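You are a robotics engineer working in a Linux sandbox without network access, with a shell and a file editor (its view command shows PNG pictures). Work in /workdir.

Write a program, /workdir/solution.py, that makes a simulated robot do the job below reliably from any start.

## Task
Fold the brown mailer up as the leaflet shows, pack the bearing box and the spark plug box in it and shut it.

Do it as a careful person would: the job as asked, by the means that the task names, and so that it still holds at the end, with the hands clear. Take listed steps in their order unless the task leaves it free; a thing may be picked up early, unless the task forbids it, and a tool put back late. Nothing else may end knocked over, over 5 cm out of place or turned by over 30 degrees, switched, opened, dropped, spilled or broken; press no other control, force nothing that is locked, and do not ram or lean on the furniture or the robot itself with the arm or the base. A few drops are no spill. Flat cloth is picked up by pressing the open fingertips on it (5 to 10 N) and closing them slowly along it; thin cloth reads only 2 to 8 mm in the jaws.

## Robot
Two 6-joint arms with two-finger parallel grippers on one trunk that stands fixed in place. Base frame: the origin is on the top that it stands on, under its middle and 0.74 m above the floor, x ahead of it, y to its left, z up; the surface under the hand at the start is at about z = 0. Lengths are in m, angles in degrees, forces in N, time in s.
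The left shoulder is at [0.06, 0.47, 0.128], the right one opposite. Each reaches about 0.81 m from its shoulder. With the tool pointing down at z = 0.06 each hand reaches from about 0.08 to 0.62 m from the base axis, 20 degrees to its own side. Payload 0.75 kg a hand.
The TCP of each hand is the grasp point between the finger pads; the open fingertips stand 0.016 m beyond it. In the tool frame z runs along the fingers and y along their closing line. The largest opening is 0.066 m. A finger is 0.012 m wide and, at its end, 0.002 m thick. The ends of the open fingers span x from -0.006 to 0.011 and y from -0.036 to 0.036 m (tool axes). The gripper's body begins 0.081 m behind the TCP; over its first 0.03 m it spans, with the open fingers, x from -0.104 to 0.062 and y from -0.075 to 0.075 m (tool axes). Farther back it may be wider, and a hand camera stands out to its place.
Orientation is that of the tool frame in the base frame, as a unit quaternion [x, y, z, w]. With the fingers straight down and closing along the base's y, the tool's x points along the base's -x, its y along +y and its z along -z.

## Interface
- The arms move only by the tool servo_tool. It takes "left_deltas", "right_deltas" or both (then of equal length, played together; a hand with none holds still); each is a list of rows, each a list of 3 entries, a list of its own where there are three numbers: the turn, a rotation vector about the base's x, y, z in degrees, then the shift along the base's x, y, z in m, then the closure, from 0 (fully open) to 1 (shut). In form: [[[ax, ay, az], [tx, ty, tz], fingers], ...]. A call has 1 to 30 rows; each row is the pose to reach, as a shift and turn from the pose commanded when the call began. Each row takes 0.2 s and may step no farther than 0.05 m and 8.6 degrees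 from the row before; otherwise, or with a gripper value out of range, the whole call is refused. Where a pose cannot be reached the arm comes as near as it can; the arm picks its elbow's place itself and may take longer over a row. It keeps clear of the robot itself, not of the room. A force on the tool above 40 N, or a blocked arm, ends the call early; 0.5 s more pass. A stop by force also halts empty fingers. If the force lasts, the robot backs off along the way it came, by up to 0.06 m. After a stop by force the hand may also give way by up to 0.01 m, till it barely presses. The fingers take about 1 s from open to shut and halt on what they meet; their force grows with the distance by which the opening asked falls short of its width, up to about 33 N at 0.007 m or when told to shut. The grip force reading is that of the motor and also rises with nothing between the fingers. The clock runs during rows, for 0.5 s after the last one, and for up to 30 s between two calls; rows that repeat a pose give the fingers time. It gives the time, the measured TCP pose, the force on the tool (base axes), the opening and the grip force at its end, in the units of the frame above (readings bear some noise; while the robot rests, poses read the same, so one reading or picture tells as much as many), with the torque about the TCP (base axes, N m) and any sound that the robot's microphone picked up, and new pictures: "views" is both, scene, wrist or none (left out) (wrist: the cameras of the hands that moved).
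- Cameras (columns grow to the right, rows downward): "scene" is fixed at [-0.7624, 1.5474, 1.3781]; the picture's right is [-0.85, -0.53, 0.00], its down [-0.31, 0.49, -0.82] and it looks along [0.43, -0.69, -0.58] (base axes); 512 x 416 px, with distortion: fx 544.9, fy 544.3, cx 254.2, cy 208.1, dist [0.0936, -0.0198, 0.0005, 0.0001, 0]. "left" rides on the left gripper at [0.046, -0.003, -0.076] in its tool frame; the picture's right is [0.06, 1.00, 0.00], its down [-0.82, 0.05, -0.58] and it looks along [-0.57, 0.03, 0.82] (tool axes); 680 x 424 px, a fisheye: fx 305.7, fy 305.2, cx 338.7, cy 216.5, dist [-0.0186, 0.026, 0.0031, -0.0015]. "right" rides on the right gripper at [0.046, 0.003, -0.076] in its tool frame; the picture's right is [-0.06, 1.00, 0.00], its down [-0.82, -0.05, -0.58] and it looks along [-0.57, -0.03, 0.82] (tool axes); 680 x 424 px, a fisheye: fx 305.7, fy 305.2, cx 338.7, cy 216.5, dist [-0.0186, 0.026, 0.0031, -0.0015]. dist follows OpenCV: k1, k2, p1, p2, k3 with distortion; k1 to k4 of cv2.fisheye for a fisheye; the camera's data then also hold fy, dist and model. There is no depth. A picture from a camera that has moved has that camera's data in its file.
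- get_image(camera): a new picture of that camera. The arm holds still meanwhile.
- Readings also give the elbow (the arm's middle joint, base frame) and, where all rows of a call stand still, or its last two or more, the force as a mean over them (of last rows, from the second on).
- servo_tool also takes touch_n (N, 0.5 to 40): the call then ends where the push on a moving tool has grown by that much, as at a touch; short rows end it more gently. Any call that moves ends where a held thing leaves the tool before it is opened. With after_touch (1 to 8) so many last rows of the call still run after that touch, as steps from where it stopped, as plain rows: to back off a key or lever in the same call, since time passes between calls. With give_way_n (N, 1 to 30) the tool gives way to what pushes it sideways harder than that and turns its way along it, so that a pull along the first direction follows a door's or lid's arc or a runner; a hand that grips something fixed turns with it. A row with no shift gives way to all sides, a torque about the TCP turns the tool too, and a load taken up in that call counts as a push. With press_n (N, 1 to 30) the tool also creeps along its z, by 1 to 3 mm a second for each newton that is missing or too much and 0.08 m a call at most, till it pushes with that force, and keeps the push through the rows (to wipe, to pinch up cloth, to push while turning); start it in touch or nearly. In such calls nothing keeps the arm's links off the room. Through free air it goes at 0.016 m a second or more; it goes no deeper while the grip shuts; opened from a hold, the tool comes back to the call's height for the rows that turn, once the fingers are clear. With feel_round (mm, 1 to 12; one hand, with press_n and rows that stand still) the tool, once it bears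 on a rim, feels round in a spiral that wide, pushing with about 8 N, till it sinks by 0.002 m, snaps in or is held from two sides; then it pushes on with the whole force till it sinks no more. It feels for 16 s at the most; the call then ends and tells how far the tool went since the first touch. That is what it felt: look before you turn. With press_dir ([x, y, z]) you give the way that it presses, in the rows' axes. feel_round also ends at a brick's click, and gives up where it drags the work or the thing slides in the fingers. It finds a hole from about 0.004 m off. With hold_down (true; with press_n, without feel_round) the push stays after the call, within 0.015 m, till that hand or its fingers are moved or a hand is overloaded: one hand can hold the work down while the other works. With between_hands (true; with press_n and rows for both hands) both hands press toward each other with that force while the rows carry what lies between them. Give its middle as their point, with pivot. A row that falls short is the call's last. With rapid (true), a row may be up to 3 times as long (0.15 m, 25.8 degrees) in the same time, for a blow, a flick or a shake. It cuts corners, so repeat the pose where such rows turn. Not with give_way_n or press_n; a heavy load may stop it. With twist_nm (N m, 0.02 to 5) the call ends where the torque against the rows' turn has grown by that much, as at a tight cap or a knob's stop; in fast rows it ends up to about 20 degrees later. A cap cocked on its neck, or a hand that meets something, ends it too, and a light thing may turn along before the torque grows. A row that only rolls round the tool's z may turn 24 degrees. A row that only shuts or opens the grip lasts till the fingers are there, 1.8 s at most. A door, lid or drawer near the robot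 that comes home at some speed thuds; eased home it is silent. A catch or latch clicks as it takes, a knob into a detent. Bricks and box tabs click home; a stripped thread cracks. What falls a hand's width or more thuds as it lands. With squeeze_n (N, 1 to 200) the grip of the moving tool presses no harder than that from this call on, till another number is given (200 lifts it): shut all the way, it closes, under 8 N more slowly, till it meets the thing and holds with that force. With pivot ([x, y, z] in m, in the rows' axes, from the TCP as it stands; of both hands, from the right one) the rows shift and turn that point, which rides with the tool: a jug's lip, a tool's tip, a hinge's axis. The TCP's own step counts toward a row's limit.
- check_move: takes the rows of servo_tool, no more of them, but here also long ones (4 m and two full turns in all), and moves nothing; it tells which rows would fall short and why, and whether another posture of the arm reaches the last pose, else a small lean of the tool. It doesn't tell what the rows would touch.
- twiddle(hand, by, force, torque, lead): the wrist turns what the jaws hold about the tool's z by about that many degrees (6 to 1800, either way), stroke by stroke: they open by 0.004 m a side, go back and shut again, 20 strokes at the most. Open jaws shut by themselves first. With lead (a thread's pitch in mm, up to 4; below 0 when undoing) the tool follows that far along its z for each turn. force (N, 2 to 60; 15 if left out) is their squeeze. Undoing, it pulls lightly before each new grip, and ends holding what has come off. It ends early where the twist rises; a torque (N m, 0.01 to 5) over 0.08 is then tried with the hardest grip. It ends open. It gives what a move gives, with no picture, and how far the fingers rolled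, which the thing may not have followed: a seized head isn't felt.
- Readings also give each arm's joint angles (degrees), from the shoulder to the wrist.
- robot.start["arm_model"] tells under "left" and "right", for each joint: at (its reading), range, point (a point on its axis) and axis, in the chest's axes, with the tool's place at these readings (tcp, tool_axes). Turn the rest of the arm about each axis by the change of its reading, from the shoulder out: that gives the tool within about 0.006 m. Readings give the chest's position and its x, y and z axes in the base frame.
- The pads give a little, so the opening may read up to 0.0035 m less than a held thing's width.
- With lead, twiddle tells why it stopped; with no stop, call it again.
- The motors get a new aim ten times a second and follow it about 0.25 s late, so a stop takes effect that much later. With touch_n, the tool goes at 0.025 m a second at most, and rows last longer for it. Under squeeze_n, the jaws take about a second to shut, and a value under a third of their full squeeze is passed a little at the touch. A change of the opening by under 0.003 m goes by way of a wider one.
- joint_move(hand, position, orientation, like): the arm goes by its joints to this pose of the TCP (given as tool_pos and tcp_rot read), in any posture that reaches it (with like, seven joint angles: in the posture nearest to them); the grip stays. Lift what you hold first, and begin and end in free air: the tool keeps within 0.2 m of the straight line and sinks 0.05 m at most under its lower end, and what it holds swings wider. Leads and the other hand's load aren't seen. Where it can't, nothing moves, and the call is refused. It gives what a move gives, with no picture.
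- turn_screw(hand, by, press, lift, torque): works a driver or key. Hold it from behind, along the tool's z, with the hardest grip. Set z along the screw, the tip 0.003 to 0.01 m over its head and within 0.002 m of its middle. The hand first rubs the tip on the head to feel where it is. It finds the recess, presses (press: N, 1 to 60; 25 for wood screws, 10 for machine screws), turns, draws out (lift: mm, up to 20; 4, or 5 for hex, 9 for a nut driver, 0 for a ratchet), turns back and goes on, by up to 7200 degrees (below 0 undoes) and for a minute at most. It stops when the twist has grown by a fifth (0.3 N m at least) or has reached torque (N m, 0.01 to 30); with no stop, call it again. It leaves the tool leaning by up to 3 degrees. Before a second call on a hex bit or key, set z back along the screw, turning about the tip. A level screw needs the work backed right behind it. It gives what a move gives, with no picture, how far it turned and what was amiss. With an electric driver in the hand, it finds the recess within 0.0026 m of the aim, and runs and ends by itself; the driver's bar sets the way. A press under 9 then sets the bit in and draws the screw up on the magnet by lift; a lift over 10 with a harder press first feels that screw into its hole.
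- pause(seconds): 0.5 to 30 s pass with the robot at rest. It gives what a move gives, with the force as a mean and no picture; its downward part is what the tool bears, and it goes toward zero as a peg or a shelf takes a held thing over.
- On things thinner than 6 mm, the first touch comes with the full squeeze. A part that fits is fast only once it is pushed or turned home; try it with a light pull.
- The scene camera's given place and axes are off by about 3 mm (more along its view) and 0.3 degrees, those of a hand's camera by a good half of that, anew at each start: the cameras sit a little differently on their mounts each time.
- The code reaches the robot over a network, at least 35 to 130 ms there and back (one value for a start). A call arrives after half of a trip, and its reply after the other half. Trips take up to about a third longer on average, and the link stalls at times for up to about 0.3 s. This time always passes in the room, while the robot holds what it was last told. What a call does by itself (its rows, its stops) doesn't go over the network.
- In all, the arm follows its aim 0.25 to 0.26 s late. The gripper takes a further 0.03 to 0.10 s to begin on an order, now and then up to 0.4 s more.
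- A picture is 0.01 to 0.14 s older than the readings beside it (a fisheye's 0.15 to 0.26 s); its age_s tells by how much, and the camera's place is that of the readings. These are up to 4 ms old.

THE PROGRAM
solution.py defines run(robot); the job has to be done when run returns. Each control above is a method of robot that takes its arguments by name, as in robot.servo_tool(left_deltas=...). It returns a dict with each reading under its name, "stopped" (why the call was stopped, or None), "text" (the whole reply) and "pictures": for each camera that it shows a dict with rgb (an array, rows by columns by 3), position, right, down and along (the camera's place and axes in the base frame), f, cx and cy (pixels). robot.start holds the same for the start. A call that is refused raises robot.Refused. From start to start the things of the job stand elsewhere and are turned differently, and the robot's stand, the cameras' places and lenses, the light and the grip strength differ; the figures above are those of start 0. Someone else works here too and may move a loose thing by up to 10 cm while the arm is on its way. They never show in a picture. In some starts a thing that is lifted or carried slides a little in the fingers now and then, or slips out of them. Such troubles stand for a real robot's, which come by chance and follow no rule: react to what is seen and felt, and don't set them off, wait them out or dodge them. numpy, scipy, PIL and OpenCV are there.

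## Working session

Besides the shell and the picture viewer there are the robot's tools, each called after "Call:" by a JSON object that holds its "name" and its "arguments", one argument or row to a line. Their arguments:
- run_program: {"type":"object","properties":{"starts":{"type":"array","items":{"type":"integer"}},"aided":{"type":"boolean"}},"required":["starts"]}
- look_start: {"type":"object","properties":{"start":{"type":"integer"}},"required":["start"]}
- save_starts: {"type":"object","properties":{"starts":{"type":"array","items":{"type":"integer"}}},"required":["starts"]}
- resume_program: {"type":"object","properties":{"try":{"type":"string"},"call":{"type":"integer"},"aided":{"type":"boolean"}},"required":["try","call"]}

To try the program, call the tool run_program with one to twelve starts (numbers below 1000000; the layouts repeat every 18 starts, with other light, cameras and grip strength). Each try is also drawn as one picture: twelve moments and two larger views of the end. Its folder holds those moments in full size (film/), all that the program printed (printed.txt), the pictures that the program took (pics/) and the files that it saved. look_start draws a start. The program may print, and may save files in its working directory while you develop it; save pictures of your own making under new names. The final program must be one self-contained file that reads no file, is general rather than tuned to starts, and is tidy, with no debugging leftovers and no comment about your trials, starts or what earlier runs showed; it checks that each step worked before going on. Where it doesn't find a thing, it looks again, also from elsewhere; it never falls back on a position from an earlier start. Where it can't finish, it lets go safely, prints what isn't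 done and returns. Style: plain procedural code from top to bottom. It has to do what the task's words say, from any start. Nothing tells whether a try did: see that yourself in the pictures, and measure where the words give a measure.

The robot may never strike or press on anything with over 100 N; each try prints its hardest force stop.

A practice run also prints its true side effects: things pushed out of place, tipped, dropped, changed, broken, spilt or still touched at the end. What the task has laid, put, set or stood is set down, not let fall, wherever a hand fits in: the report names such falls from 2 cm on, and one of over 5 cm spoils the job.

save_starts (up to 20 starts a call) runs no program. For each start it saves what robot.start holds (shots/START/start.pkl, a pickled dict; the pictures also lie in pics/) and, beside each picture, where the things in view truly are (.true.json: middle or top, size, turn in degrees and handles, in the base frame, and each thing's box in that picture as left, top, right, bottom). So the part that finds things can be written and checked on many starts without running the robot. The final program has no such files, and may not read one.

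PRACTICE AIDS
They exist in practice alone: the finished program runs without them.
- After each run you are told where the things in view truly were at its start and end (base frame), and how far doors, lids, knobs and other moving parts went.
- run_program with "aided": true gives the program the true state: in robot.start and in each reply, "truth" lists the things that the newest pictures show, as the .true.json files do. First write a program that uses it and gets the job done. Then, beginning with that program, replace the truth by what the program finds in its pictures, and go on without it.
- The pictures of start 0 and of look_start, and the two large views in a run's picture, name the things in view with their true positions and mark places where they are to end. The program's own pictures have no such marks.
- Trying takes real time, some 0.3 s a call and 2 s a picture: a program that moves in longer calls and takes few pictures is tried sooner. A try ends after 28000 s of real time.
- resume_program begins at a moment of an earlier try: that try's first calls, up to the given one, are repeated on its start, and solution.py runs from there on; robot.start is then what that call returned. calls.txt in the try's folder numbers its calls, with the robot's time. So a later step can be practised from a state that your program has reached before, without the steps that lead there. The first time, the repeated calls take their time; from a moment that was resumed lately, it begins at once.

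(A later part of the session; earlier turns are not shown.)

View /workdir/runs/101_start98/film.png

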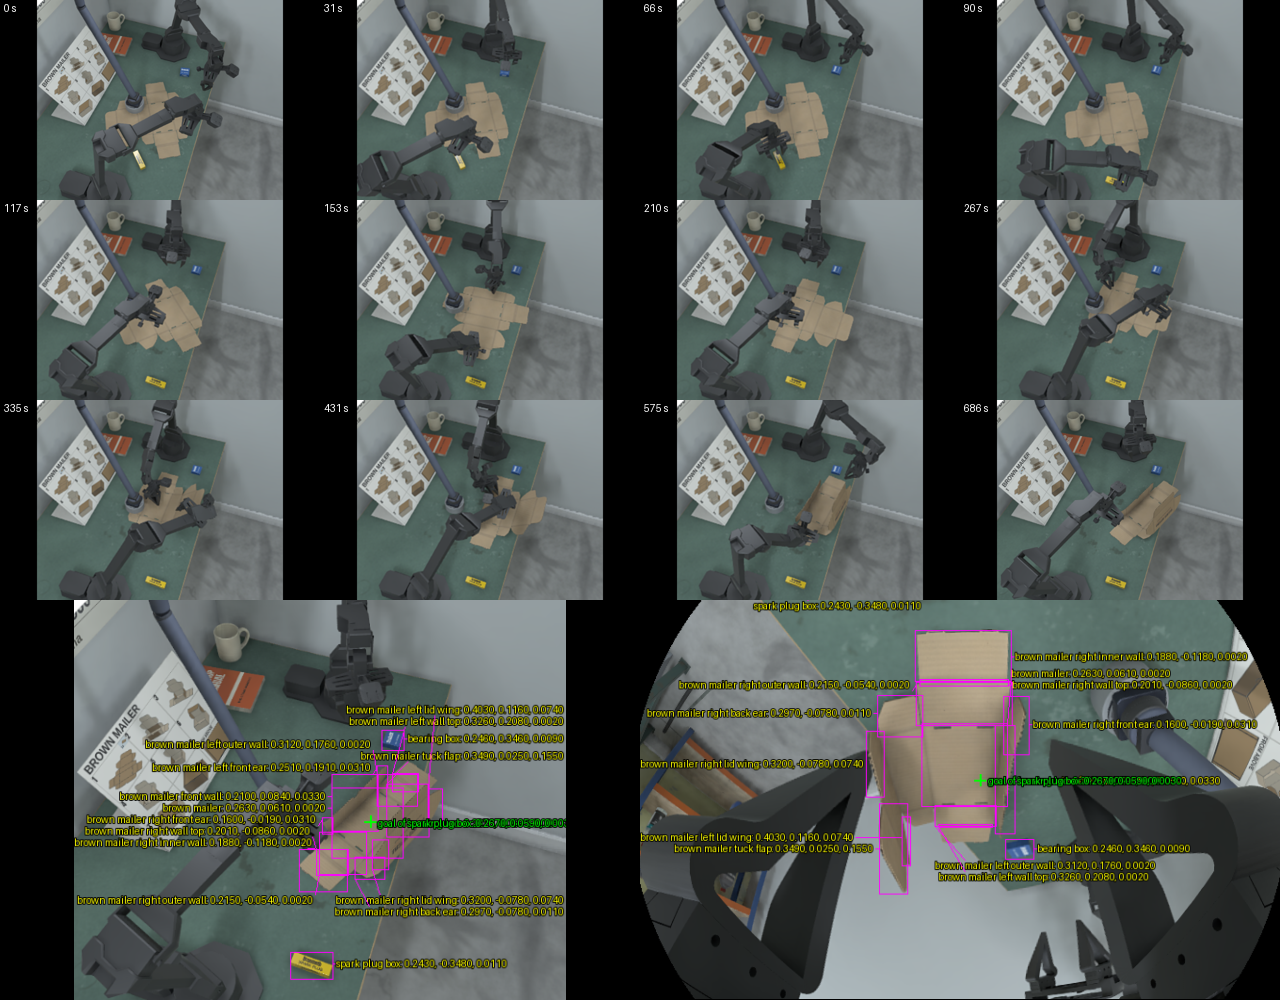

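```bash
cd /workdir && cat src/10_motion.py src/20_mailer.py
```

```text
import re
from functools import partial
from itertools import permutations

import numpy as np
import cv2
from scipy.optimize import minimize
from scipy.spatial.transform import Rotation

HANDS = ("left", "right")
JOINTS = [0, 1, 3, 4, 5, 6]                    # the third listed joint is rigid
FRICTION = np.radians([0.1, 0.7, 0.52, 0.2, 0.26, 0.2])      # half width of each joint's dead band
SOFTNESS = np.radians([0.37, 0.33, 0.23, 0.65, 0.65, 0.65])    # how far each joint gives for 1 N m
SAG = 0.35                                     # the share of its weight that an arm leaves to its joints' springs
OPEN_WIDTH = 0.066
TIP = 0.016                                    # fingertips beyond the TCP
X, Y, Z = np.eye(3)

S = {}                                         # what is known of the robot and the mailer


class Failed(Exception):
    """A step of the job went wrong."""


class GivenUp(Exception):
    """A step went wrong so often that it is not tried again."""


# ---------------------------------------------------------------- geometry

def unit(v):
    v = np.asarray(v, float)
    return v / np.linalg.norm(v)


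def turn(vector):
    return cv2.Rodrigues(np.asarray(vector, float))[0]


def turn_vector(R):
    return Rotation.from_matrix(R).as_rotvec()


def frame(R=np.eye(3), p=(0, 0, 0)):
    T = np.eye(4)
    T[:3, :3], T[:3, 3] = R, p
    return T


def inverse(T):
    return frame(T[:3, :3].T, -T[:3, :3].T @ T[:3, 3])


def apply(T, points):
    return np.asarray(points, float) @ T[:3, :3].T + T[:3, 3]


def hinge(axis, point, angle):
    R = turn(np.asarray(axis) * angle)
    return frame(R, point - R @ point)


def blend(A, B, t):
    """The pose part of the way from A to B, with the fingertips on a straight line."""
    R = turn(turn_vector(B[:3, :3] @ A[:3, :3].T) * t) @ A[:3, :3]
    tip = (1 - t) * apply(A, Z * TIP) + t * apply(B, Z * TIP)
    return frame(R, tip - R @ Z * TIP)


# ---------------------------------------------------------------- the arms

def forward(arm, q):
    """The tool's pose at joint angles q, and the joints' points and axes."""
    T, points, axes = np.eye(4), [], []
    for axis, point, angle in zip(arm["axes"], arm["points"], q - arm["at"]):
        points.append(apply(T, point))
        axes.append(T[:3, :3] @ axis)
        T = T @ hinge(axis, point, angle)
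    return T @ arm["tool"], np.array(points), np.array(axes)


def jacobian(T, points, axes):
    return np.vstack([np.cross(axes, T[:3, 3] - points).T, axes.T])


def weight_torques(T, points, axes):
    torques = np.zeros(6)
    for mass, place, count in ((0.8, 0.33 * points[1] + 0.67 * points[2], 2),
                               (0.75, 0.45 * points[2] + 0.55 * points[4], 3), (0.8, apply(T, -0.11 * Z), 6)):
        torques[:count] += (np.cross(axes, place - points) @ Z)[:count] * -9.81 * mass
    return torques


def solve_joints(arm, goal, q, calm=0.0):
    """Joint angles near q for the pose goal, and by how much (m) they miss it.
    With calm, the tool leans a little off rather than spin the forearm where the wrist is straight."""
    weight, begin = np.array([1, 1, 1, 0.1, 0.1, 0.1]), q
    stay = np.diag([0, 0, 0, calm, 0, 0]) ** 2
    tip = frame(p=Z * TIP)
    for _ in range(40):
        T, points, axes = forward(arm, q)
        T = T @ tip
        error = np.r_[(goal @ tip)[:3, 3] - T[:3, 3], turn_vector(goal[:3, :3] @ T[:3, :3].T)] * weight
        J = jacobian(T, points, axes) * weight[:, None]
        step = np.linalg.solve(J.T @ J + stay + 1e-6 * np.eye(6), J.T @ error + stay @ (begin - q))
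        if np.abs(step).max() < 2e-5:
            break
        q = np.clip(q + step * min(1, 0.3 / np.abs(step).max()), *arm["limits"])
    return q, max(np.linalg.norm(error[:3]), np.linalg.norm(error[3:]) / 4)


def read_pose(reply, hand):
    return frame(Rotation.from_quat(reply[hand + "_tcp_rot"]).as_matrix(), reply[hand + "_tool_pos"])


def camera_pose(picture):
    axes = np.column_stack([picture["right"], picture["down"], picture["along"]])
    return frame(Rotation.from_matrix(axes).as_matrix(), picture["position"])


def note_reading(reply):
    """Keep each arm's joint angles, and in free air the aim that they lag behind, which the force tells."""
    S["clicks"] = S.get("clicks", 0) + str(reply.get("heard")).count("click")
    S["reply"] = reply
    for hand in HANDS:
        arm = S[hand]
        q = np.radians(reply[hand + "_joint angles"])[JOINTS]
        arm["q"] = q = (q + solve_joints(arm, read_pose(reply, hand), q)[0]) / 2
        T, points, axes = forward(arm, q)
        torques = np.cross(axes, points[4] - points) @ reply[hand + "_contact_force"]
        torques[3:] = axes[3:] @ reply[hand + "_wrist_torque"]
        if not arm["touching"] and (np.abs(SOFTNESS * torques)[1:3] < 1.6 * FRICTION[1:3]).all():
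            arm["readings"] += 1
            seen = q - SOFTNESS * (torques + SAG * weight_torques(T, points, axes))
            arm["aim"] = arm["aim"] + (seen - arm["aim"]) / min(arm["readings"], 7)
        arm["opening"] = reply[hand + "_opening"]


def set_up_arms(robot):
    S["robot"] = robot
    chest = np.array(robot.start["chest position"])
    for hand in HANDS:
        model = robot.start["arm_model"][hand]
        tool = Rotation.from_matrix(np.array(model["tool_axes"]).T).as_matrix()
        limits = np.radians(model["range"])[JOINTS]
        limits[1, 0] = np.radians(-30)          # farther back the elbow may meet a wall
        picture = robot.start["pictures"][hand]
        S[hand] = dict(mount=inverse(read_pose(robot.start, hand)) @ camera_pose(picture),
                       at=np.radians(model["at"])[JOINTS], points=np.array(model["point"])[JOINTS] + chest,
                       axes=np.array([unit(model["axis"][j]) for j in JOINTS]),
                       tool=frame(tool, model["tcp"] + chest), limits=(limits[:, 0] + 0.02, limits[:, 1] - 0.02),
                       offset=np.zeros(6), asked=OPEN_WIDTH, touching=False, readings=0, aim=np.radians(model["at"])[JOINTS])
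    note_reading(robot.start)
    for hand in HANDS:
        start_afresh(hand)


def where(hand):
    """The tool's true pose: the read joint angles with their calibrated offsets."""
    arm = S[hand]
    return forward(arm, arm["q"] + arm["offset"])[0]


def start_afresh(hand):
    S[hand].update(goal=where(hand), force=np.zeros(3), wanted=S[hand]["q"], sprung=np.zeros(6))


def plan_rows(hand, path):
    """Joint aims that bring the fingertips along a path, each with the number of the point that it serves.
    The aims lead by the joints' dead bands and by as much as the joints give under the force."""
    arm = S[hand]
    q, sprung, lead, aims = arm["wanted"], arm["sprung"], np.zeros(6), []
    for pose, force, _ in path:
        before = q + sprung
        true_q, short = solve_joints(arm, pose, q + arm["offset"], calm=0.015)
        if short > 0.004:
            raise Failed(f"the {hand} hand cannot reach {pose[:3, 3].round(3)}")
        T, points, axes = forward(arm, true_q)
        sag = SOFTNESS * SAG * weight_torques(T, points, axes)
        q, sprung = true_q - arm["offset"], SOFTNESS * (np.cross(axes, apply(pose, Z * TIP) - points) @ force)
        pace = np.clip((q + sprung - before) / 0.0012, -1, 1)
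        lead += np.abs(pace) * (np.sign(pace) * FRICTION - lead)
        aims.append(q + sprung - sag + lead)
    rows = [(arm["aim"], 0)]
    for number, aim in enumerate(aims + [aims[-1], aims[-1] - lead]):
        step = inverse(forward(arm, rows[-1][0])[0]) @ forward(arm, aim)[0]
        count = int(max(np.linalg.norm(step[:3, 3]) / 0.046, np.linalg.norm(turn_vector(step[:3, :3])) / 0.142)) + 1
        rows += [(between, min(number, len(path) - 1)) for between in np.linspace(rows[-1][0], aim, count + 1)[1:]]
    return rows[1:], dict(goal=pose, force=force, wanted=q, sprung=sprung)


def deltas_for(hand, path, rows):
    """The rows of one call, as servo_tool takes them. The fingers are only told of changes that they follow directly."""
    arm, deltas = S[hand], []
    begin = forward(arm, arm["aim"])[0]
    for arm["aim"], number in rows:
        if abs(path[number][2] - arm["asked"]) > 0.0032 or number == len(path) - 1:
            arm["asked"] = path[number][2]
        T = forward(arm, arm["aim"])[0]
        deltas.append([np.degrees(turn_vector(T[:3, :3] @ begin[:3, :3].T)).tolist(), (T[:3, 3] - begin[:3, 3]).tolist(),
                       float(np.clip(1 - arm["asked"] / OPEN_WIDTH, 0, 1))])
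    return deltas


def take_up_again(moved, stopped):
    """Start from where the moved hands are. A stop makes the other arm slack too: if it held the work, it presses again."""
    slack = HANDS if stopped else moved
    holds = {hand: (S[hand]["goal"], S[hand]["force"]) for hand in slack if hand not in moved and S[hand]["force"].any()}
    for hand in slack:
        S[hand].update(aim=S[hand]["q"], readings=0)
        start_afresh(hand)
    for hand, hold in holds.items():
        move(hand, hold)


def play(paths, carrying=False, rest=0, **options):
    """Play the path of each hand in paths, one row for each of its points.
    Card that slides out from between the fingers stops a call; unless a thing is carried, the path goes on."""
    plans = {hand: plan_rows(hand, path) for hand, path in paths.items()}
    count = max(len(rows) for rows, _ in plans.values()) + rest
    padded = {hand: rows + rows[-1:] * (count - len(rows)) for hand, (rows, _) in plans.items()}
    for part in np.array_split(np.arange(count), int(np.ceil(count / 30))):
        deltas = {hand + "_deltas": deltas_for(hand, paths[hand], [padded[hand][k] for k in part]) for hand in paths}
        for hand, path in paths.items():
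            S[hand]["touching"] = carrying or path[padded[hand][part[-1]][1]][1].any()
        try:
            reply = S["robot"].servo_tool(**deltas, **{"views": "none", **options})
        except S["robot"].Refused as refusal:
            take_up_again(paths, False)
            raise Failed(str(refusal))
        note_reading(reply)
        trouble = reply["stopped"] or next((f"{key}: {reply[key]}" for key in reply if "out of reach" in key), None)
        if trouble:
            take_up_again(paths, reply["stopped"])
            if "left the tool" not in trouble or carrying:
                raise Failed(trouble)
            row = min(part[0] + int([*re.findall(r"row (\d+)", trouble), len(part)][0]), count - 1)
            remains = {hand: fill(hand, path[padded[hand][row][1]:], 0.025) for hand, path in paths.items()}
            return play(remains, rest=rest, **options)
    for hand, (_, end) in plans.items():
        S[hand].update(end)


def fill(hand, stops, step, opening=None):
    """A path through stops, spaced by about step (m) or a matching turn.
    A stop is a pose, with the force that the fingertips exert there and the opening if these are given."""
    last, path = (S[hand]["goal"], S[hand]["force"], S[hand]["asked"] if opening is None else opening), []
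    for stop in stops:
        stop = stop if isinstance(stop, tuple) else (stop, np.zeros(3))
        stop = (*stop, last[2])[:3]
        shift = np.linalg.norm(apply(stop[0], Z * TIP) - apply(last[0], Z * TIP))
        angle = np.degrees(np.linalg.norm(turn_vector(stop[0][:3, :3] @ last[0][:3, :3].T)))
        count = int(max(shift / step, angle / min(7.5, 2 + 300 * step), np.linalg.norm(stop[1] - last[1]) / 3) + 0.999) or 1
        path += [(blend(last[0], stop[0], t), last[1] * (1 - t) + stop[1] * t, last[2] * (1 - t) + stop[2] * t)
                 for t in np.arange(1, count + 1) / count]
        last = stop
    return path


def move(hand, *stops, step=0.025, opening=None, **options):
    play({hand: fill(hand, stops, step, opening)}, **options)


def posture(hand, pose):
    """The true joint angles for a pose with the elbow and the wrist bent the usual way."""
    arm = S[hand]
    bearing = (pose[:3, 3] - arm["points"][0])[:2]
    home = (arm["tool"][:3, 3] - arm["points"][0])[:2]
    swing = (np.arctan2(*bearing[::-1]) - np.arctan2(*home[::-1])) * arm["axes"][0][2] + arm["at"][0]
    found = [solve_joints(arm, pose, np.array([swing, 0.3, 1.9, 0, 0.8, roll])) for roll in (0, -2.1, 2.1)]
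    return min(found, key=lambda option: option[1] + 0.002 * (option[0][4] < 0) + 1e-4 * abs(option[0][3]))


def route(hand, pose, opening=None):
    """A path to a pose through free air, on which every joint turns evenly."""
    arm = S[hand]
    begin, (end, short) = arm["wanted"] + arm["offset"], posture(hand, pose)
    if short > 0.002:
        raise Failed(f"the {hand} hand cannot reach {pose[:3, 3].round(3)}")
    ways = np.linspace(begin, end, int(np.abs((end - begin) / (0.07, 0.07, 0.07, 0.09, 0.09, 0.11)).max()) + 2)
    return fill(hand, [forward(arm, q)[0] for q in ways[1:]], 0.04, opening)


def travel(hand, pose, opening=None, **options):
    play({hand: route(hand, pose, opening)}, **options)


def wait(seconds):
    note_reading(S["robot"].pause(seconds=seconds))


def miss(hand):
    """Where the fingertips are, from where they should be."""
    return apply(where(hand), Z * TIP) - apply(S[hand]["goal"], Z * TIP)


def settle(hand, **options):
    for _ in range(2):
        if np.linalg.norm(miss(hand)) < 0.0015:
            break
        S[hand]["wanted"] = S[hand]["q"]
        move(hand, S[hand]["goal"], **options)


def tool_pose(point, along, camera_side, grasp=(0, 0, TIP)):
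    """The tool pointing along, its camera toward camera_side, and its point grasp at point."""
    z = unit(along)
    x = unit(camera_side - z * np.dot(camera_side, z))
    R = np.column_stack([x, np.cross(z, x), z])
    return frame(R, point - R @ grasp)


# ---------------------------------------------------------------- the mailer's shape
# Mailer frame (mm): origin under the middle of the base, u (x) to its right, v (y) toward the lid.

CARD = 3.0
MIDDLE = np.array([0, 0.04, 0])                # of the flat blank, in m
SIDE = {"left": -1, "right": 1}


def mirrored(half):
    return half + [(-u, v) for u, v in half[::-1] if u]


def list_panels():
    """name: (parent, a point on the crease, the way out from the crease, outline when flat)."""
    panels = {
        "base": (None, (0, 0), (1, 0), mirrored([(93.3, -56.5), (93.3, 56.5)])),
        "front wall": ("base", (0, -56.5), (0, -1),
                       mirrored([(0, -109.5), (7, -112.5), (10, -119.5), (90, -119.5), (90, -56.5)])),
        "back wall": ("base", (0, 56.5), (0, 1), mirrored([(90, 56.5), (90, 119.6)])),
        "lid": ("back wall", (0, 119.6), (0, 1), mirrored([(82.1, 119.6), (82.1, 229.2)])),
        "tuck flap": ("lid", (0, 229.2), (0, 1),
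                      mirrored([(77.5, 229.2), (77.5, 266), (75, 276), (68, 283), (58, 285.8)]))}
    ear = [(90, 59.5), (142.5, 60), (142.5, 101), (115.5, 116), (90, 117.5)]
    wing = [(82.1, 121), (86, 121), (95, 124), (108, 133), (122, 149), (136.5, 171), (136.5, 203), (82.1, 222)]
    inner = [(163.2, 54), (224.5, 51), (224.5, 41), (227, 39), (227, 21), (224.5, 19)]
    for side, s in SIDE.items():
        for name, parent, crease, outline in (
                ("front ear", "front wall", 90, [(u, -v) for u, v in ear]),
                ("back ear", "back wall", 90, ear),
                ("lid wing", "lid", 82.1, wing),
                ("outer wall", "base", 93.3, [(93.3, -58), (156.3, -58), (156.3, 58), (93.3, 58)]),
                ("wall top", side + " outer wall", 156.3, [(156.3, -55), (163.2, -54), (163.2, 54), (156.3, 55)]),
                ("inner wall", side + " wall top", 163.2, [(u, -v) for u, v in inner] + inner[::-1])):
            panels[side + " " + name] = (parent, (s * crease, 0), (s, 0), [(s * u, v) for u, v in outline][::s])
    return panels


PANELS = list_panels()


def panel_frames(angles):
    """For each panel, the move (mm) from its place in the flat blank to its place at these angles (degrees)."""
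    frames = {}
    for name, (parent, point, out, _) in PANELS.items():
        axis = np.array([out[1], -out[0], 0.0])
        bend = hinge(axis, np.array([*point, CARD / 2]), np.radians(angles.get(name, 0)))
        frames[name] = frames[parent] @ bend if parent else np.eye(4)
    return frames
```

```bash
cd /workdir && cat src/40_hands.py
```

```text
# ---------------------------------------------------------------- poses about the mailer (mm, degrees, its frame)

def other(hand):
    return HANDS[hand == "left"]


def pointing(hand, out, back, camera):
    """A tool pointing down whose body leans to the hand's own side and to the back.
    Its camera stands at a bearing from that side toward the back."""
    s, bearing = SIDE[hand], np.radians(camera)
    along = [-s * np.tan(np.radians(out)), -np.tan(np.radians(back)), -1]
    return tool_pose(np.zeros(3), along, np.array([s * np.cos(bearing), np.sin(bearing), 0]))[:3, :3]


def facing(out, lean, camera, pitch=0):
    """A tool pointing down whose fingers close along out. It leans toward out and pitches away from its camera."""
    across = np.cross(Z, out)
    R = tool_pose(np.zeros(3), -out * np.tan(np.radians(lean)) - Z, across * np.sign(across @ camera))[:3, :3]
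    return R @ turn(Y * np.radians(pitch))


def tip_at(point, R, toward=-Z, opening=0.0, base=None):
    """The pose whose fingertips reach just to this point in the direction toward."""
    half = np.array([5.75, opening * 500 + 2, 0])
    middle = np.asarray(point, float) - toward * (np.abs(toward @ R) @ half)
    return (S["M"] if base is None else base) @ frame(R, (middle - R @ [2.75, 0, 1000 * TIP]) / 1000)


def finger_at(point, R, side, opening):
    """The pose that has the end of the finger on this side at the point."""
    end = [2.75, np.sign(side @ R[:, 1]) * (opening * 500 + 1), 1000 * TIP]
    return S["M"] @ frame(R, (np.asarray(point, float) - R @ end) / 1000)


def backed(pose, by):
    return pose @ frame(p=-Z * by / 1000)


def above(hand, pose, height):
    """This far (mm) back from a pose, and not so near the arm's own foot that the elbow must lean back."""
    pose = backed(pose, height)
    away = (pose[:3, 3] - S[hand]["points"][0]) * (1, 1, 0)
    return frame(p=unit(away) * max(0, 0.19 - np.linalg.norm(away)) * height / 100) @ pose


def raised(pose, by):
    return frame(p=Z * by / 1000) @ pose


def pushing(pose, force):
    """A stop at which the fingertips exert this force (N)."""
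    return pose, S["M"][:3, :3] @ force


def flap_frame(flap, changes):
    """Where a flap lies when these angles differ from those last seen."""
    return panel_frames({**S["angles"], **changes})[flap]


def side_angles(hand, outer, top, inner):
    return {hand + " outer wall": outer, hand + " wall top": top, hand + " inner wall": inner}


def push_stop(flap, spot, changes, R, force, off=0):
    """The stop at which the shut fingertips push on a spot of a flap's outer face, or stand off it."""
    T = flap_frame(flap, changes)
    return pushing(tip_at(apply(T, [*spot, -off]), R, T[:3, 2]), T[:3, 2] * force)


def finger_stop(flap, spot, changes, R, side, opening, force, off=0):
    """The stop at which one of the open fingers pushes on a spot of a flap's outer face, or stands off it."""
    T = flap_frame(flap, changes)
    return (*pushing(finger_at(apply(T, [*spot, -off]), R, side, opening), T[:3, 2] * force), opening)


def hook_stop(flap, edge, out, changes, R, force, depth=18):
    """The stop at which a finger reaches so deep under a flap's edge: on its pad, or with its end on the face."""
    T = flap_frame(flap, changes)
    way = R[:, 2] if R[:, 2] @ T[:3, 2] < 0 else T[:3, :3] @ -out
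    opening = np.interp(T[2, 2], (0.3, 0.7), (0.03, 0.064))
    return (*pushing(finger_at(apply(T, [*edge, 0]) + way * depth, R, out, opening), T[:3, 2] * force), opening)


def wall_stop(hand, v, z, pitch, force=0, lean=0, opening=0.0095, u=94.8):
    """The stop at which the fingers straddle a side wall, the outer one at u, and press downward."""
    s = SIDE[hand]
    return pushing(finger_at((s * u, v, z), facing(s * X, lean, Y, pitch), s * X, opening), -Z * force)


def flap_grasp(hand, flap, spot, changes, slant):
    """The pose that has a flap of the lid between the fingers, which point toward the lid's crease and inward."""
    s, slant, T = SIDE[hand], np.radians(slant), flap_frame(flap, changes)
    R = T[:3, :3] @ tool_pose(np.zeros(3), [-s * np.sin(slant), -np.cos(slant), 0], s * X)[:3, :3]
    return S["M"] @ frame(R, (apply(T, [*spot, CARD / 2]) - R @ [2.75, 0, 1000 * TIP]) / 1000)


# ---------------------------------------------------------------- holding the mailer and letting go

def hold_down(hand, point, R, force=18, opening=0.0):
    pose = tip_at(point, R, opening=opening)
    travel(hand, backed(pose, 100), opening)
    move(hand, backed(pose, 10), step=0.015)
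    settle(hand)
    move(hand, pose, pushing(pose, -Z * force), step=0.003)


def hold_base(hand):
    hold_down(hand, (27 * SIDE[hand], 2, CARD), pointing(hand, 19, -18, 98))


def hold_flat_side(hand):
    hold_down(hand, (150 * SIDE[hand], 0, CARD), pointing(hand, 44, 0, 0), opening=0.064)


def let_go(hand, by=100):
    pose = S[hand]["goal"]
    play({hand: fill(hand, [pose, raised(pose, 8)], 0.004)})
    move(hand, backed(raised(pose, 8), by), step=0.02)


def hold_wall(hand):
    """Pinch this hand's finished side wall and press it on the bench."""
    pose = wall_stop(hand, -25, 44, 16)[0]
    travel(hand, raised(pose, 76), 0.04)
    move(hand, pose, step=0.012)
    settle(hand)
    move(hand, pose, opening=0.0, rest=4)
    move(hand, pushing(pose, -Z * 10), step=0.003)


def release_wall(hand):
    pose = S[hand]["goal"]
    move(hand, pose)
    move(hand, pose, opening=0.035, rest=4)
    move(hand, raised(pose, 75), step=0.015)


def step_away(hand, way, by):
    move(hand, frame(p=S["M"][:3, :3] @ unit(way) * by / 1000) @ S[hand]["goal"], step=0.008)


def withdraw():
    """Slacken each hand, part its fingers and draw it back out of the work. One that holds the work down goes last."""
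    for hand in sorted(HANDS, key=lambda hand: S[hand]["force"].any()):
        start_afresh(hand)
        for way in (partial(above, hand), raised):
            pose = raised(S[hand]["goal"], 4)
            try:
                move(hand, pose, step=0.002, opening=S[hand]["opening"])
                move(hand, pose, opening=min(max(S[hand]["opening"] + 0.01, 0.025), OPEN_WIDTH), rest=3)
                move(hand, way(pose, 110 if pose[2, 3] < 0.16 else 50 * (pose[2, 3] < 0.22)), step=0.012)
                break
            except Failed as trouble:
                print("drawing back:", trouble)
```

```bash
cd /workdir && sed -n 1,330p src/50_job.py
```

```text
# ---------------------------------------------------------------- moving the blank

SPOTS = [("inner wall", 175, 0), ("inner wall", 205, 0), ("back ear", 118, 85), ("front ear", 118, -85),
         ("lid wing", 108, 180), ("tuck flap", 40, 258), ("front wall", 45, -92)]


def flat_spots():
    """Spots (m) to press on, where card still lies on the bench."""
    frames = panel_frames(S["angles"])
    spots = np.array([apply(frames[flap if flap in frames else f"{hand} {flap}"], (u * SIDE[hand], v, 0))
                      for flap, u, v in SPOTS for hand in HANDS])
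    return spots[spots[:, 2] < 8] * (0.001, 0.001, 0)


def facing_away(x, y):
    """The mailer at this place with its lid away from the robot."""
    return frame(turn(-Z * np.pi / 2), (x, y, 0))


def off_by(goal):
    return (np.linalg.norm(apply(goal, MIDDLE) - apply(S["M"], MIDDLE)),
            turn_vector(goal[:3, :3] @ S["M"][:3, :3].T)[2])


def lies_near(goal, reach, degrees):
    distance, angle = off_by(goal)
    return distance < reach and abs(angle) < np.radians(degrees)


def may_press(hand, points):
    """Whether a hand can press at these points, clear of the mast, its own foot and the other arm."""
    x, y = points[:, 0], -SIDE[hand] * points[:, 1]
    return ((y > np.interp(x, (0.17, 0.22), (0.085, -0.07))) & (-0.02 < x) & (x < 0.33)
            & (np.hypot(x, y) > 0.135) & (np.hypot(x - 0.06, y - 0.47) > 0.235))


def stays_on_card(way, track):
    """For each point of its track, whether a fingertip is still on the blank if it slips ahead by a third of its way."""
    steps = [step @ T[:3, :3] for T, step in zip(way, np.diff(track, axis=0, prepend=track[:1]))]
    slipped = apply(inverse(way[0]), track[0]) + np.cumsum(steps, axis=0) / 3
    return panel_at(1000 * slipped) < len(PANELS)


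def slide_blank(goal):
    """One stroke toward goal, with a fingertip of each hand pressed on the blank."""
    distance, angle = off_by(goal)
    steps = [(t, 0) for t in np.linspace(0, 1, int(distance / 0.008) + 2)]
    steps += [(1, t) for t in np.linspace(0, 1, int(abs(angle) / 0.04) + 2)]
    begin, end = apply(S["M"], MIDDLE), apply(goal, MIDDLE)
    way = []
    for shift, swing in steps:
        R = turn(Z * angle * swing * 1.05) @ S["M"][:3, :3]
        way.append(frame(R, begin + (end - begin) * shift * 1.05 - R @ MIDDLE))
    options = []
    for left, right in permutations(np.array([apply(T, flat_spots()) for T in way]).swapaxes(0, 1), 2):
        fine = may_press("left", left) & may_press("right", right) & (left[:, 1] - right[:, 1] > 0.16)
        fine &= stays_on_card(way, left) & stays_on_card(way, right)
        options.append(([*fine, False].index(False), -abs(np.linalg.norm(left[0] - right[0]) - 0.34), left, right))
    count, _, *tracks = max(options, key=lambda option: option[:2], default=(0, 0))
    if count < 2:
        raise Failed("the blank lies where the hands cannot move it")
    tracks = dict(zip(HANDS, tracks))

    def over(hand, k, height):
        return tip_at(Z * height, pointing(hand, 12, 0, 100), base=frame(goal[:3, :3], tracks[hand][k]))

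    def go(rows, height, step, force=0):
        play({hand: fill(hand, [(over(hand, k, height), -Z * force) for k in rows], step) for hand in HANDS})

    play({hand: route(hand, over(hand, 0, 60), 0.0) for hand in HANDS})
    go([0], 11, 0.012)
    go([0], CARD, 0.003, 6)
    go(range(count), CARD, 0.02, 6)
    go([count - 1], 15, 0.004)
    go([count - 1], 60, 0.02)
    S["M"] = way[count - 1]
    look()


def place(x, y):
    goal = facing_away(x, y)
    for _ in range(12):
        if lies_near(goal, 0.015, 5):
            return
        slide_blank(goal)
    raise Failed("the blank does not come to its place")


def put_back(goal):
    """Should the mailer have been shifted, draw it back by a finished side wall, unless the tuck flap hangs in the way."""
    if S["fast"] and S["angles"]["tuck flap"] < 25 and not lies_near(goal, 0.022, 6):
        hand = max(filter(locked, HANDS), key=lambda hand: abs(apply(S["M"], X * SIDE[hand] * 0.09)[1]))
        hold_wall(hand)
        pose = S[hand]["goal"]
        move(hand, pose, goal @ inverse(S["M"]) @ pose, step=0.006)
        note_place(goal)
        release_wall(hand)
        look()


# ---------------------------------------------------------------- front and back walls, ears

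def lies_flat(flap, edge):
    return apply(flap_frame(flap, {}), [*edge, 0])[2] < 18


def lay_finger(hand, flap, edge, out, R):
    """Lay a finger beside a flap's edge, lower than that or on the bench. Gives the pose in which it is under the edge."""
    point = apply(flap_frame(flap, {}), [*edge, 0])
    point[2] = max(point[2] - 20, 4)

    def at(beyond, up=0):
        return finger_at(point + out * beyond + Z * up, R, out, 0.064)

    travel(hand, at(20, 66), 0.064)
    move(hand, at(20, 6), step=0.012)
    settle(hand)
    move(hand, at(14), step=0.005)
    return at(-18)


def prise_lid(edge, out):
    """Push a finger against the flat lid's cut edge and bend the lid up by friction."""
    def at(bend, beyond, across=0, along=0):
        T = panel_frames({"back wall": bend})["back wall"]
        pose = finger_at(apply(T, [*edge, 0] + out * (beyond + 1)), facing(out, 5 - bend / 3, X), out, 0.06)
        return pushing(pose, T[:3, :3] @ (Z * across - out * along))

    travel("right", raised(at(0, 7)[0], 70), 0.06)
    move("right", raised(at(0, 7)[0], 7), step=0.012)
    settle("right")
    move("right", at(0, 7, -2), at(0, 0, -2, 2), at(0, 0, -2, 12), step=0.002)
    move("right", *[at(bend, 0, 2, 12) for bend in (7, 15, 25, 35, 45)], at(45, 0), at(45, 20), step=0.006)


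def start_back_wall():
    """Lift the lid by a corner, so that the blank can go farther out without meeting anything."""
    place(0.11, 0.05)
    hold_down("left", (8, 13, CARD), pointing("left", 19, -27, -88), 15)
    edge, out = (98, 216.5), unit([0.33, 0.944, 0])
    R, spot = facing(out, 40, X), np.add(edge, -24 * out[:2])

    def at(wall, lid, force):
        return finger_stop("lid", spot, {"back wall": wall, "lid": lid}, R, out, 0.064, force)

    if lies_flat("lid", edge):
        prise_lid(edge, out)
    move("right", lay_finger("right", "lid", edge, out, R), step=0.005)
    move("right", *[at(wall, 17, 3) for wall in (0, 15, 30, 45, 60, 70) if wall > S["angles"]["back wall"] - 10], step=0.006)
    wait(5)
    move("right", at(50, 13, 1), at(30, 9, 0), step=0.008)
    step_away("right", out - 0.3 * Z, 40)
    move("right", raised(S["right"]["goal"], 60))
    let_go("left")
    look({"back wall": 30, "lid": 8})


def raise_front_wall():
    """Pressing the back wall down tips the blank like a seesaw, so that a finger gets under the front wall."""
    place(0.21, 0.05)
    edge, R = (-65, -119.5), facing(-Y, 38, X)

    def on_back_wall(change):
        T = flap_frame("back wall", {"back wall": S["angles"]["back wall"] + change})
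        return tip_at(apply(T, [27, 105, CARD]), pointing("right", 19, -18, 98), -T[:3, 2])

    def at(wall, force):
        return hook_stop("front wall", edge, -Y, {"front wall": wall}, R, force)

    under = lay_finger("left", "front wall", edge, -Y, R)
    tipped = lies_flat("front wall", edge)
    if tipped:
        travel("right", backed(on_back_wall(14), 70), 0.0)
        move("right", on_back_wall(14), step=0.012)
        settle("right")
        move("right", *map(on_back_wall, (0, -10, -20)), step=0.004)
    move("left", under, step=0.005)
    if tipped:
        move("right", *map(on_back_wall, (-10, 0, 14)), backed(on_back_wall(14), 30), step=0.005)
    hold_down("right", (-26, 21, CARD), pointing("right", 22, 20, 96))
    move("left", *[at(wall, 8) for wall in (40, 65, 90, 120, 150) if wall > S["angles"]["front wall"]], step=0.005)
    wait(12)
    move("left", at(120, 4), at(90, 0), at(65, 0), step=0.008)
    move("left", backed(S["left"]["goal"], 70))
    let_go("right")
    look({"front wall": 84})


def raise_back_wall():
    place(0.21, 0.07)
    hold_flat_side("right")
    upright, slanted = pointing("left", 20, 28, 86), pointing("left", 12, 32, 86)

    def drag(wall, lid, force, behind=8):
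        T = flap_frame("lid", {"back wall": wall, "lid": lid})
        way = upright[:, 2] if upright[:, 2] @ T[:3, 2] < 0 else T[:3, :3] @ unit([0.33, -0.944, 0])
        return pushing(tip_at(apply(T, [-104, 215, 0]) + way * 20 + Y * behind, upright, -Y), -Y * force)

    def on_lid(wall, lid, spot, R, force):
        return push_stop("lid", spot, {"back wall": wall, "lid": lid}, R, force)

    def on_wall(wall, force):
        return push_stop("back wall", (0, 110), {"back wall": wall}, slanted, force)

    wall, lid = S["angles"]["back wall"], S["angles"]["lid"]
    begin = drag(wall, lid, 0, 20)
    travel("left", backed(begin[0], 50), 0.0)
    move("left", begin, step=0.01)
    move("left", drag(wall + 2, lid + 8, 2), drag(max(wall + 4, 55), 26, 2), on_lid(80, 26, (-85, 190), upright, 2),
         on_lid(95, 18, (-50, 140), slanted, 3), on_wall(105, 5), on_wall(125, 5), on_wall(150, 7), step=0.007)
    wait(12)
    move("left", on_wall(130, 4), on_wall(110, 2), on_wall(90, 0), on_wall(70, 0), step=0.008)
    move("left", backed(S["left"]["goal"], 70))
    step_away("left", [-1, 0, 0.4], 170)
    let_go("right")
    look({"back wall": 86, "lid": 13})


def fold_ear(hand, end):
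    place(0.25, 0)
    s, ear, wall = SIDE[hand], f"{hand} {end} ear", end + " wall"
    hold_base(other(hand))
    first, last = np.array(((52, 20, 89), (53, -24, 89)) if end == "back" else ((52, -15, 120), (48, 15, 80)))
    begin, spot = S["angles"][ear], (127 * s, 74 if end == "back" else -74)

    def at(angle, force, off=0):
        R = pointing(hand, *first + (last - first) * np.clip((angle + 7) / 160, 0, 1))
        standing = np.interp(angle - begin, (0, 35), (S["angles"][wall], 85))
        return push_stop(ear, spot, {ear: angle, wall: standing}, R, force, off)

    travel(hand, backed(at(begin, 0, 14)[0], 70), 0.0)
    move(hand, at(begin, 0, 14), step=0.012)
    move(hand, *[at(angle, 3) for angle in np.linspace(begin + 7, 151, 11)], step=0.006)
    wait(5)
    move(hand, at(130, 1.5), at(110, 0), at(90, 0), at(72, 0), step=0.008)
    move(hand, backed(S[hand]["goal"], 80))
    let_go(other(hand))
    look({ear: 87, wall: 73})


def erect_front_wall(hand):
    """Folding the ears presses a wall outward: stand it up again."""
    hold_base(other(hand))
    poses = [push_stop("front wall", (75 * SIDE[hand], -100), {"front wall": angle}, pointing(hand, 12, -32, -80), 0)[0]
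             for angle in np.linspace(min(S["angles"]["front wall"], 75) - 20, 93, 4)]
    travel(hand, backed(poses[0], 70), 0.0)
    move(hand, poses[0], step=0.012)
    move(hand, *poses[1:-1], pushing(poses[-1], Y * 3), step=0.005, rest=15)
    move(hand, *poses[::-1], step=0.008)
    travel(hand, backed(poses[0], 70))
    let_go(other(hand))
    look({"front wall": 86})


def erect_back_wall(hand):
    """Take the lid by its foot to stand the wall up, and lean it back so that its wings are out of the sides' way."""
    hold_base(other(hand))

    def at(wall, lid):
        return flap_grasp(hand, "lid", (71 * SIDE[hand], 137), {"back wall": wall, "lid": lid}, 68)

    begin = at(S["angles"]["back wall"], S["angles"]["lid"])
    travel(hand, backed(begin, 105), 0.04)
    move(hand, begin, step=0.012)
    settle(hand)
    move(hand, begin, opening=0.001, rest=4)
    move(hand, pushing(at(93, -15), -Y * 4), step=0.003, rest=12)
    move(hand, at(89, -9), step=0.004, opening=0.008)
    move(hand, at(89, -9), opening=0.04, rest=3)
    move(hand, backed(at(89, -9), 105), step=0.015)
    let_go(other(hand))
    look({"back wall": 87, "lid": -6})


# ---------------------------------------------------------------- side walls

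def locked(hand):
    return hand + " outer wall" in S["fast"]


def hold_for_side(holder):
    if locked(holder):
        hold_wall(holder)
    else:
        hold_base(holder)


def release_for_side(holder):
    if locked(holder):
        release_wall(holder)
    else:
        let_go(holder)


def raise_side(hand):
    """The other hand takes the front wall and tilts the mailer back, so that a finger gets under the side."""
    s, flap, holder = SIDE[hand], hand + " inner wall", other(hand)
    edge, R = (227 * s, -30), facing(s * X, 38, -Y, 5)
    if lies_flat(flap, edge) and not locked(holder):
        place(0.25, 0)
    tilt = S["M"] @ hinge(X, Y * 0.0565, np.radians(-16)) @ inverse(S["M"])

    def on_front_wall(angle):
        return flap_grasp(holder, "front wall", (-22 * s, -92), {"front wall": angle}, 165)

    def at(outer, depth, force):
        return hook_stop(flap, edge, s * X, side_angles(hand, outer, 0.13 * outer, 0.13 * outer), R, force, depth)

    begin, upright = on_front_wall(S["angles"]["front wall"]), on_front_wall(90)
    travel(holder, backed(begin, 80), 0.04)
    move(holder, begin, step=0.012)
    settle(holder)
    move(holder, begin, opening=0.0, rest=4)
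    under = lay_finger(hand, flap, edge, s * X, R)
    if lies_flat(flap, edge):
        move(holder, upright, tilt @ upright, step=0.005)
    move(hand, under, step=0.005)
    move(holder, upright, pushing(upright, -Z * 10), step=0.004)
    for stop in (at(20, 22, 2), at(35, 24, 3), at(55, 26, 3), at(72, 30, 3), at(88, 34, 3)):
        move(hand, stop, step=0.006)
    wait(4)
    move(hand, at(72, 30, 1), at(55, 24, 0), at(38, 20, 0), step=0.008)
    move(hand, backed(S[hand]["goal"], 50), raised(backed(S[hand]["goal"], 80), 30), step=0.015)
    release_wall(holder)
    look({**side_angles(hand, 49, 2, 2), "front wall": 84})


def roll_side(hand):
```

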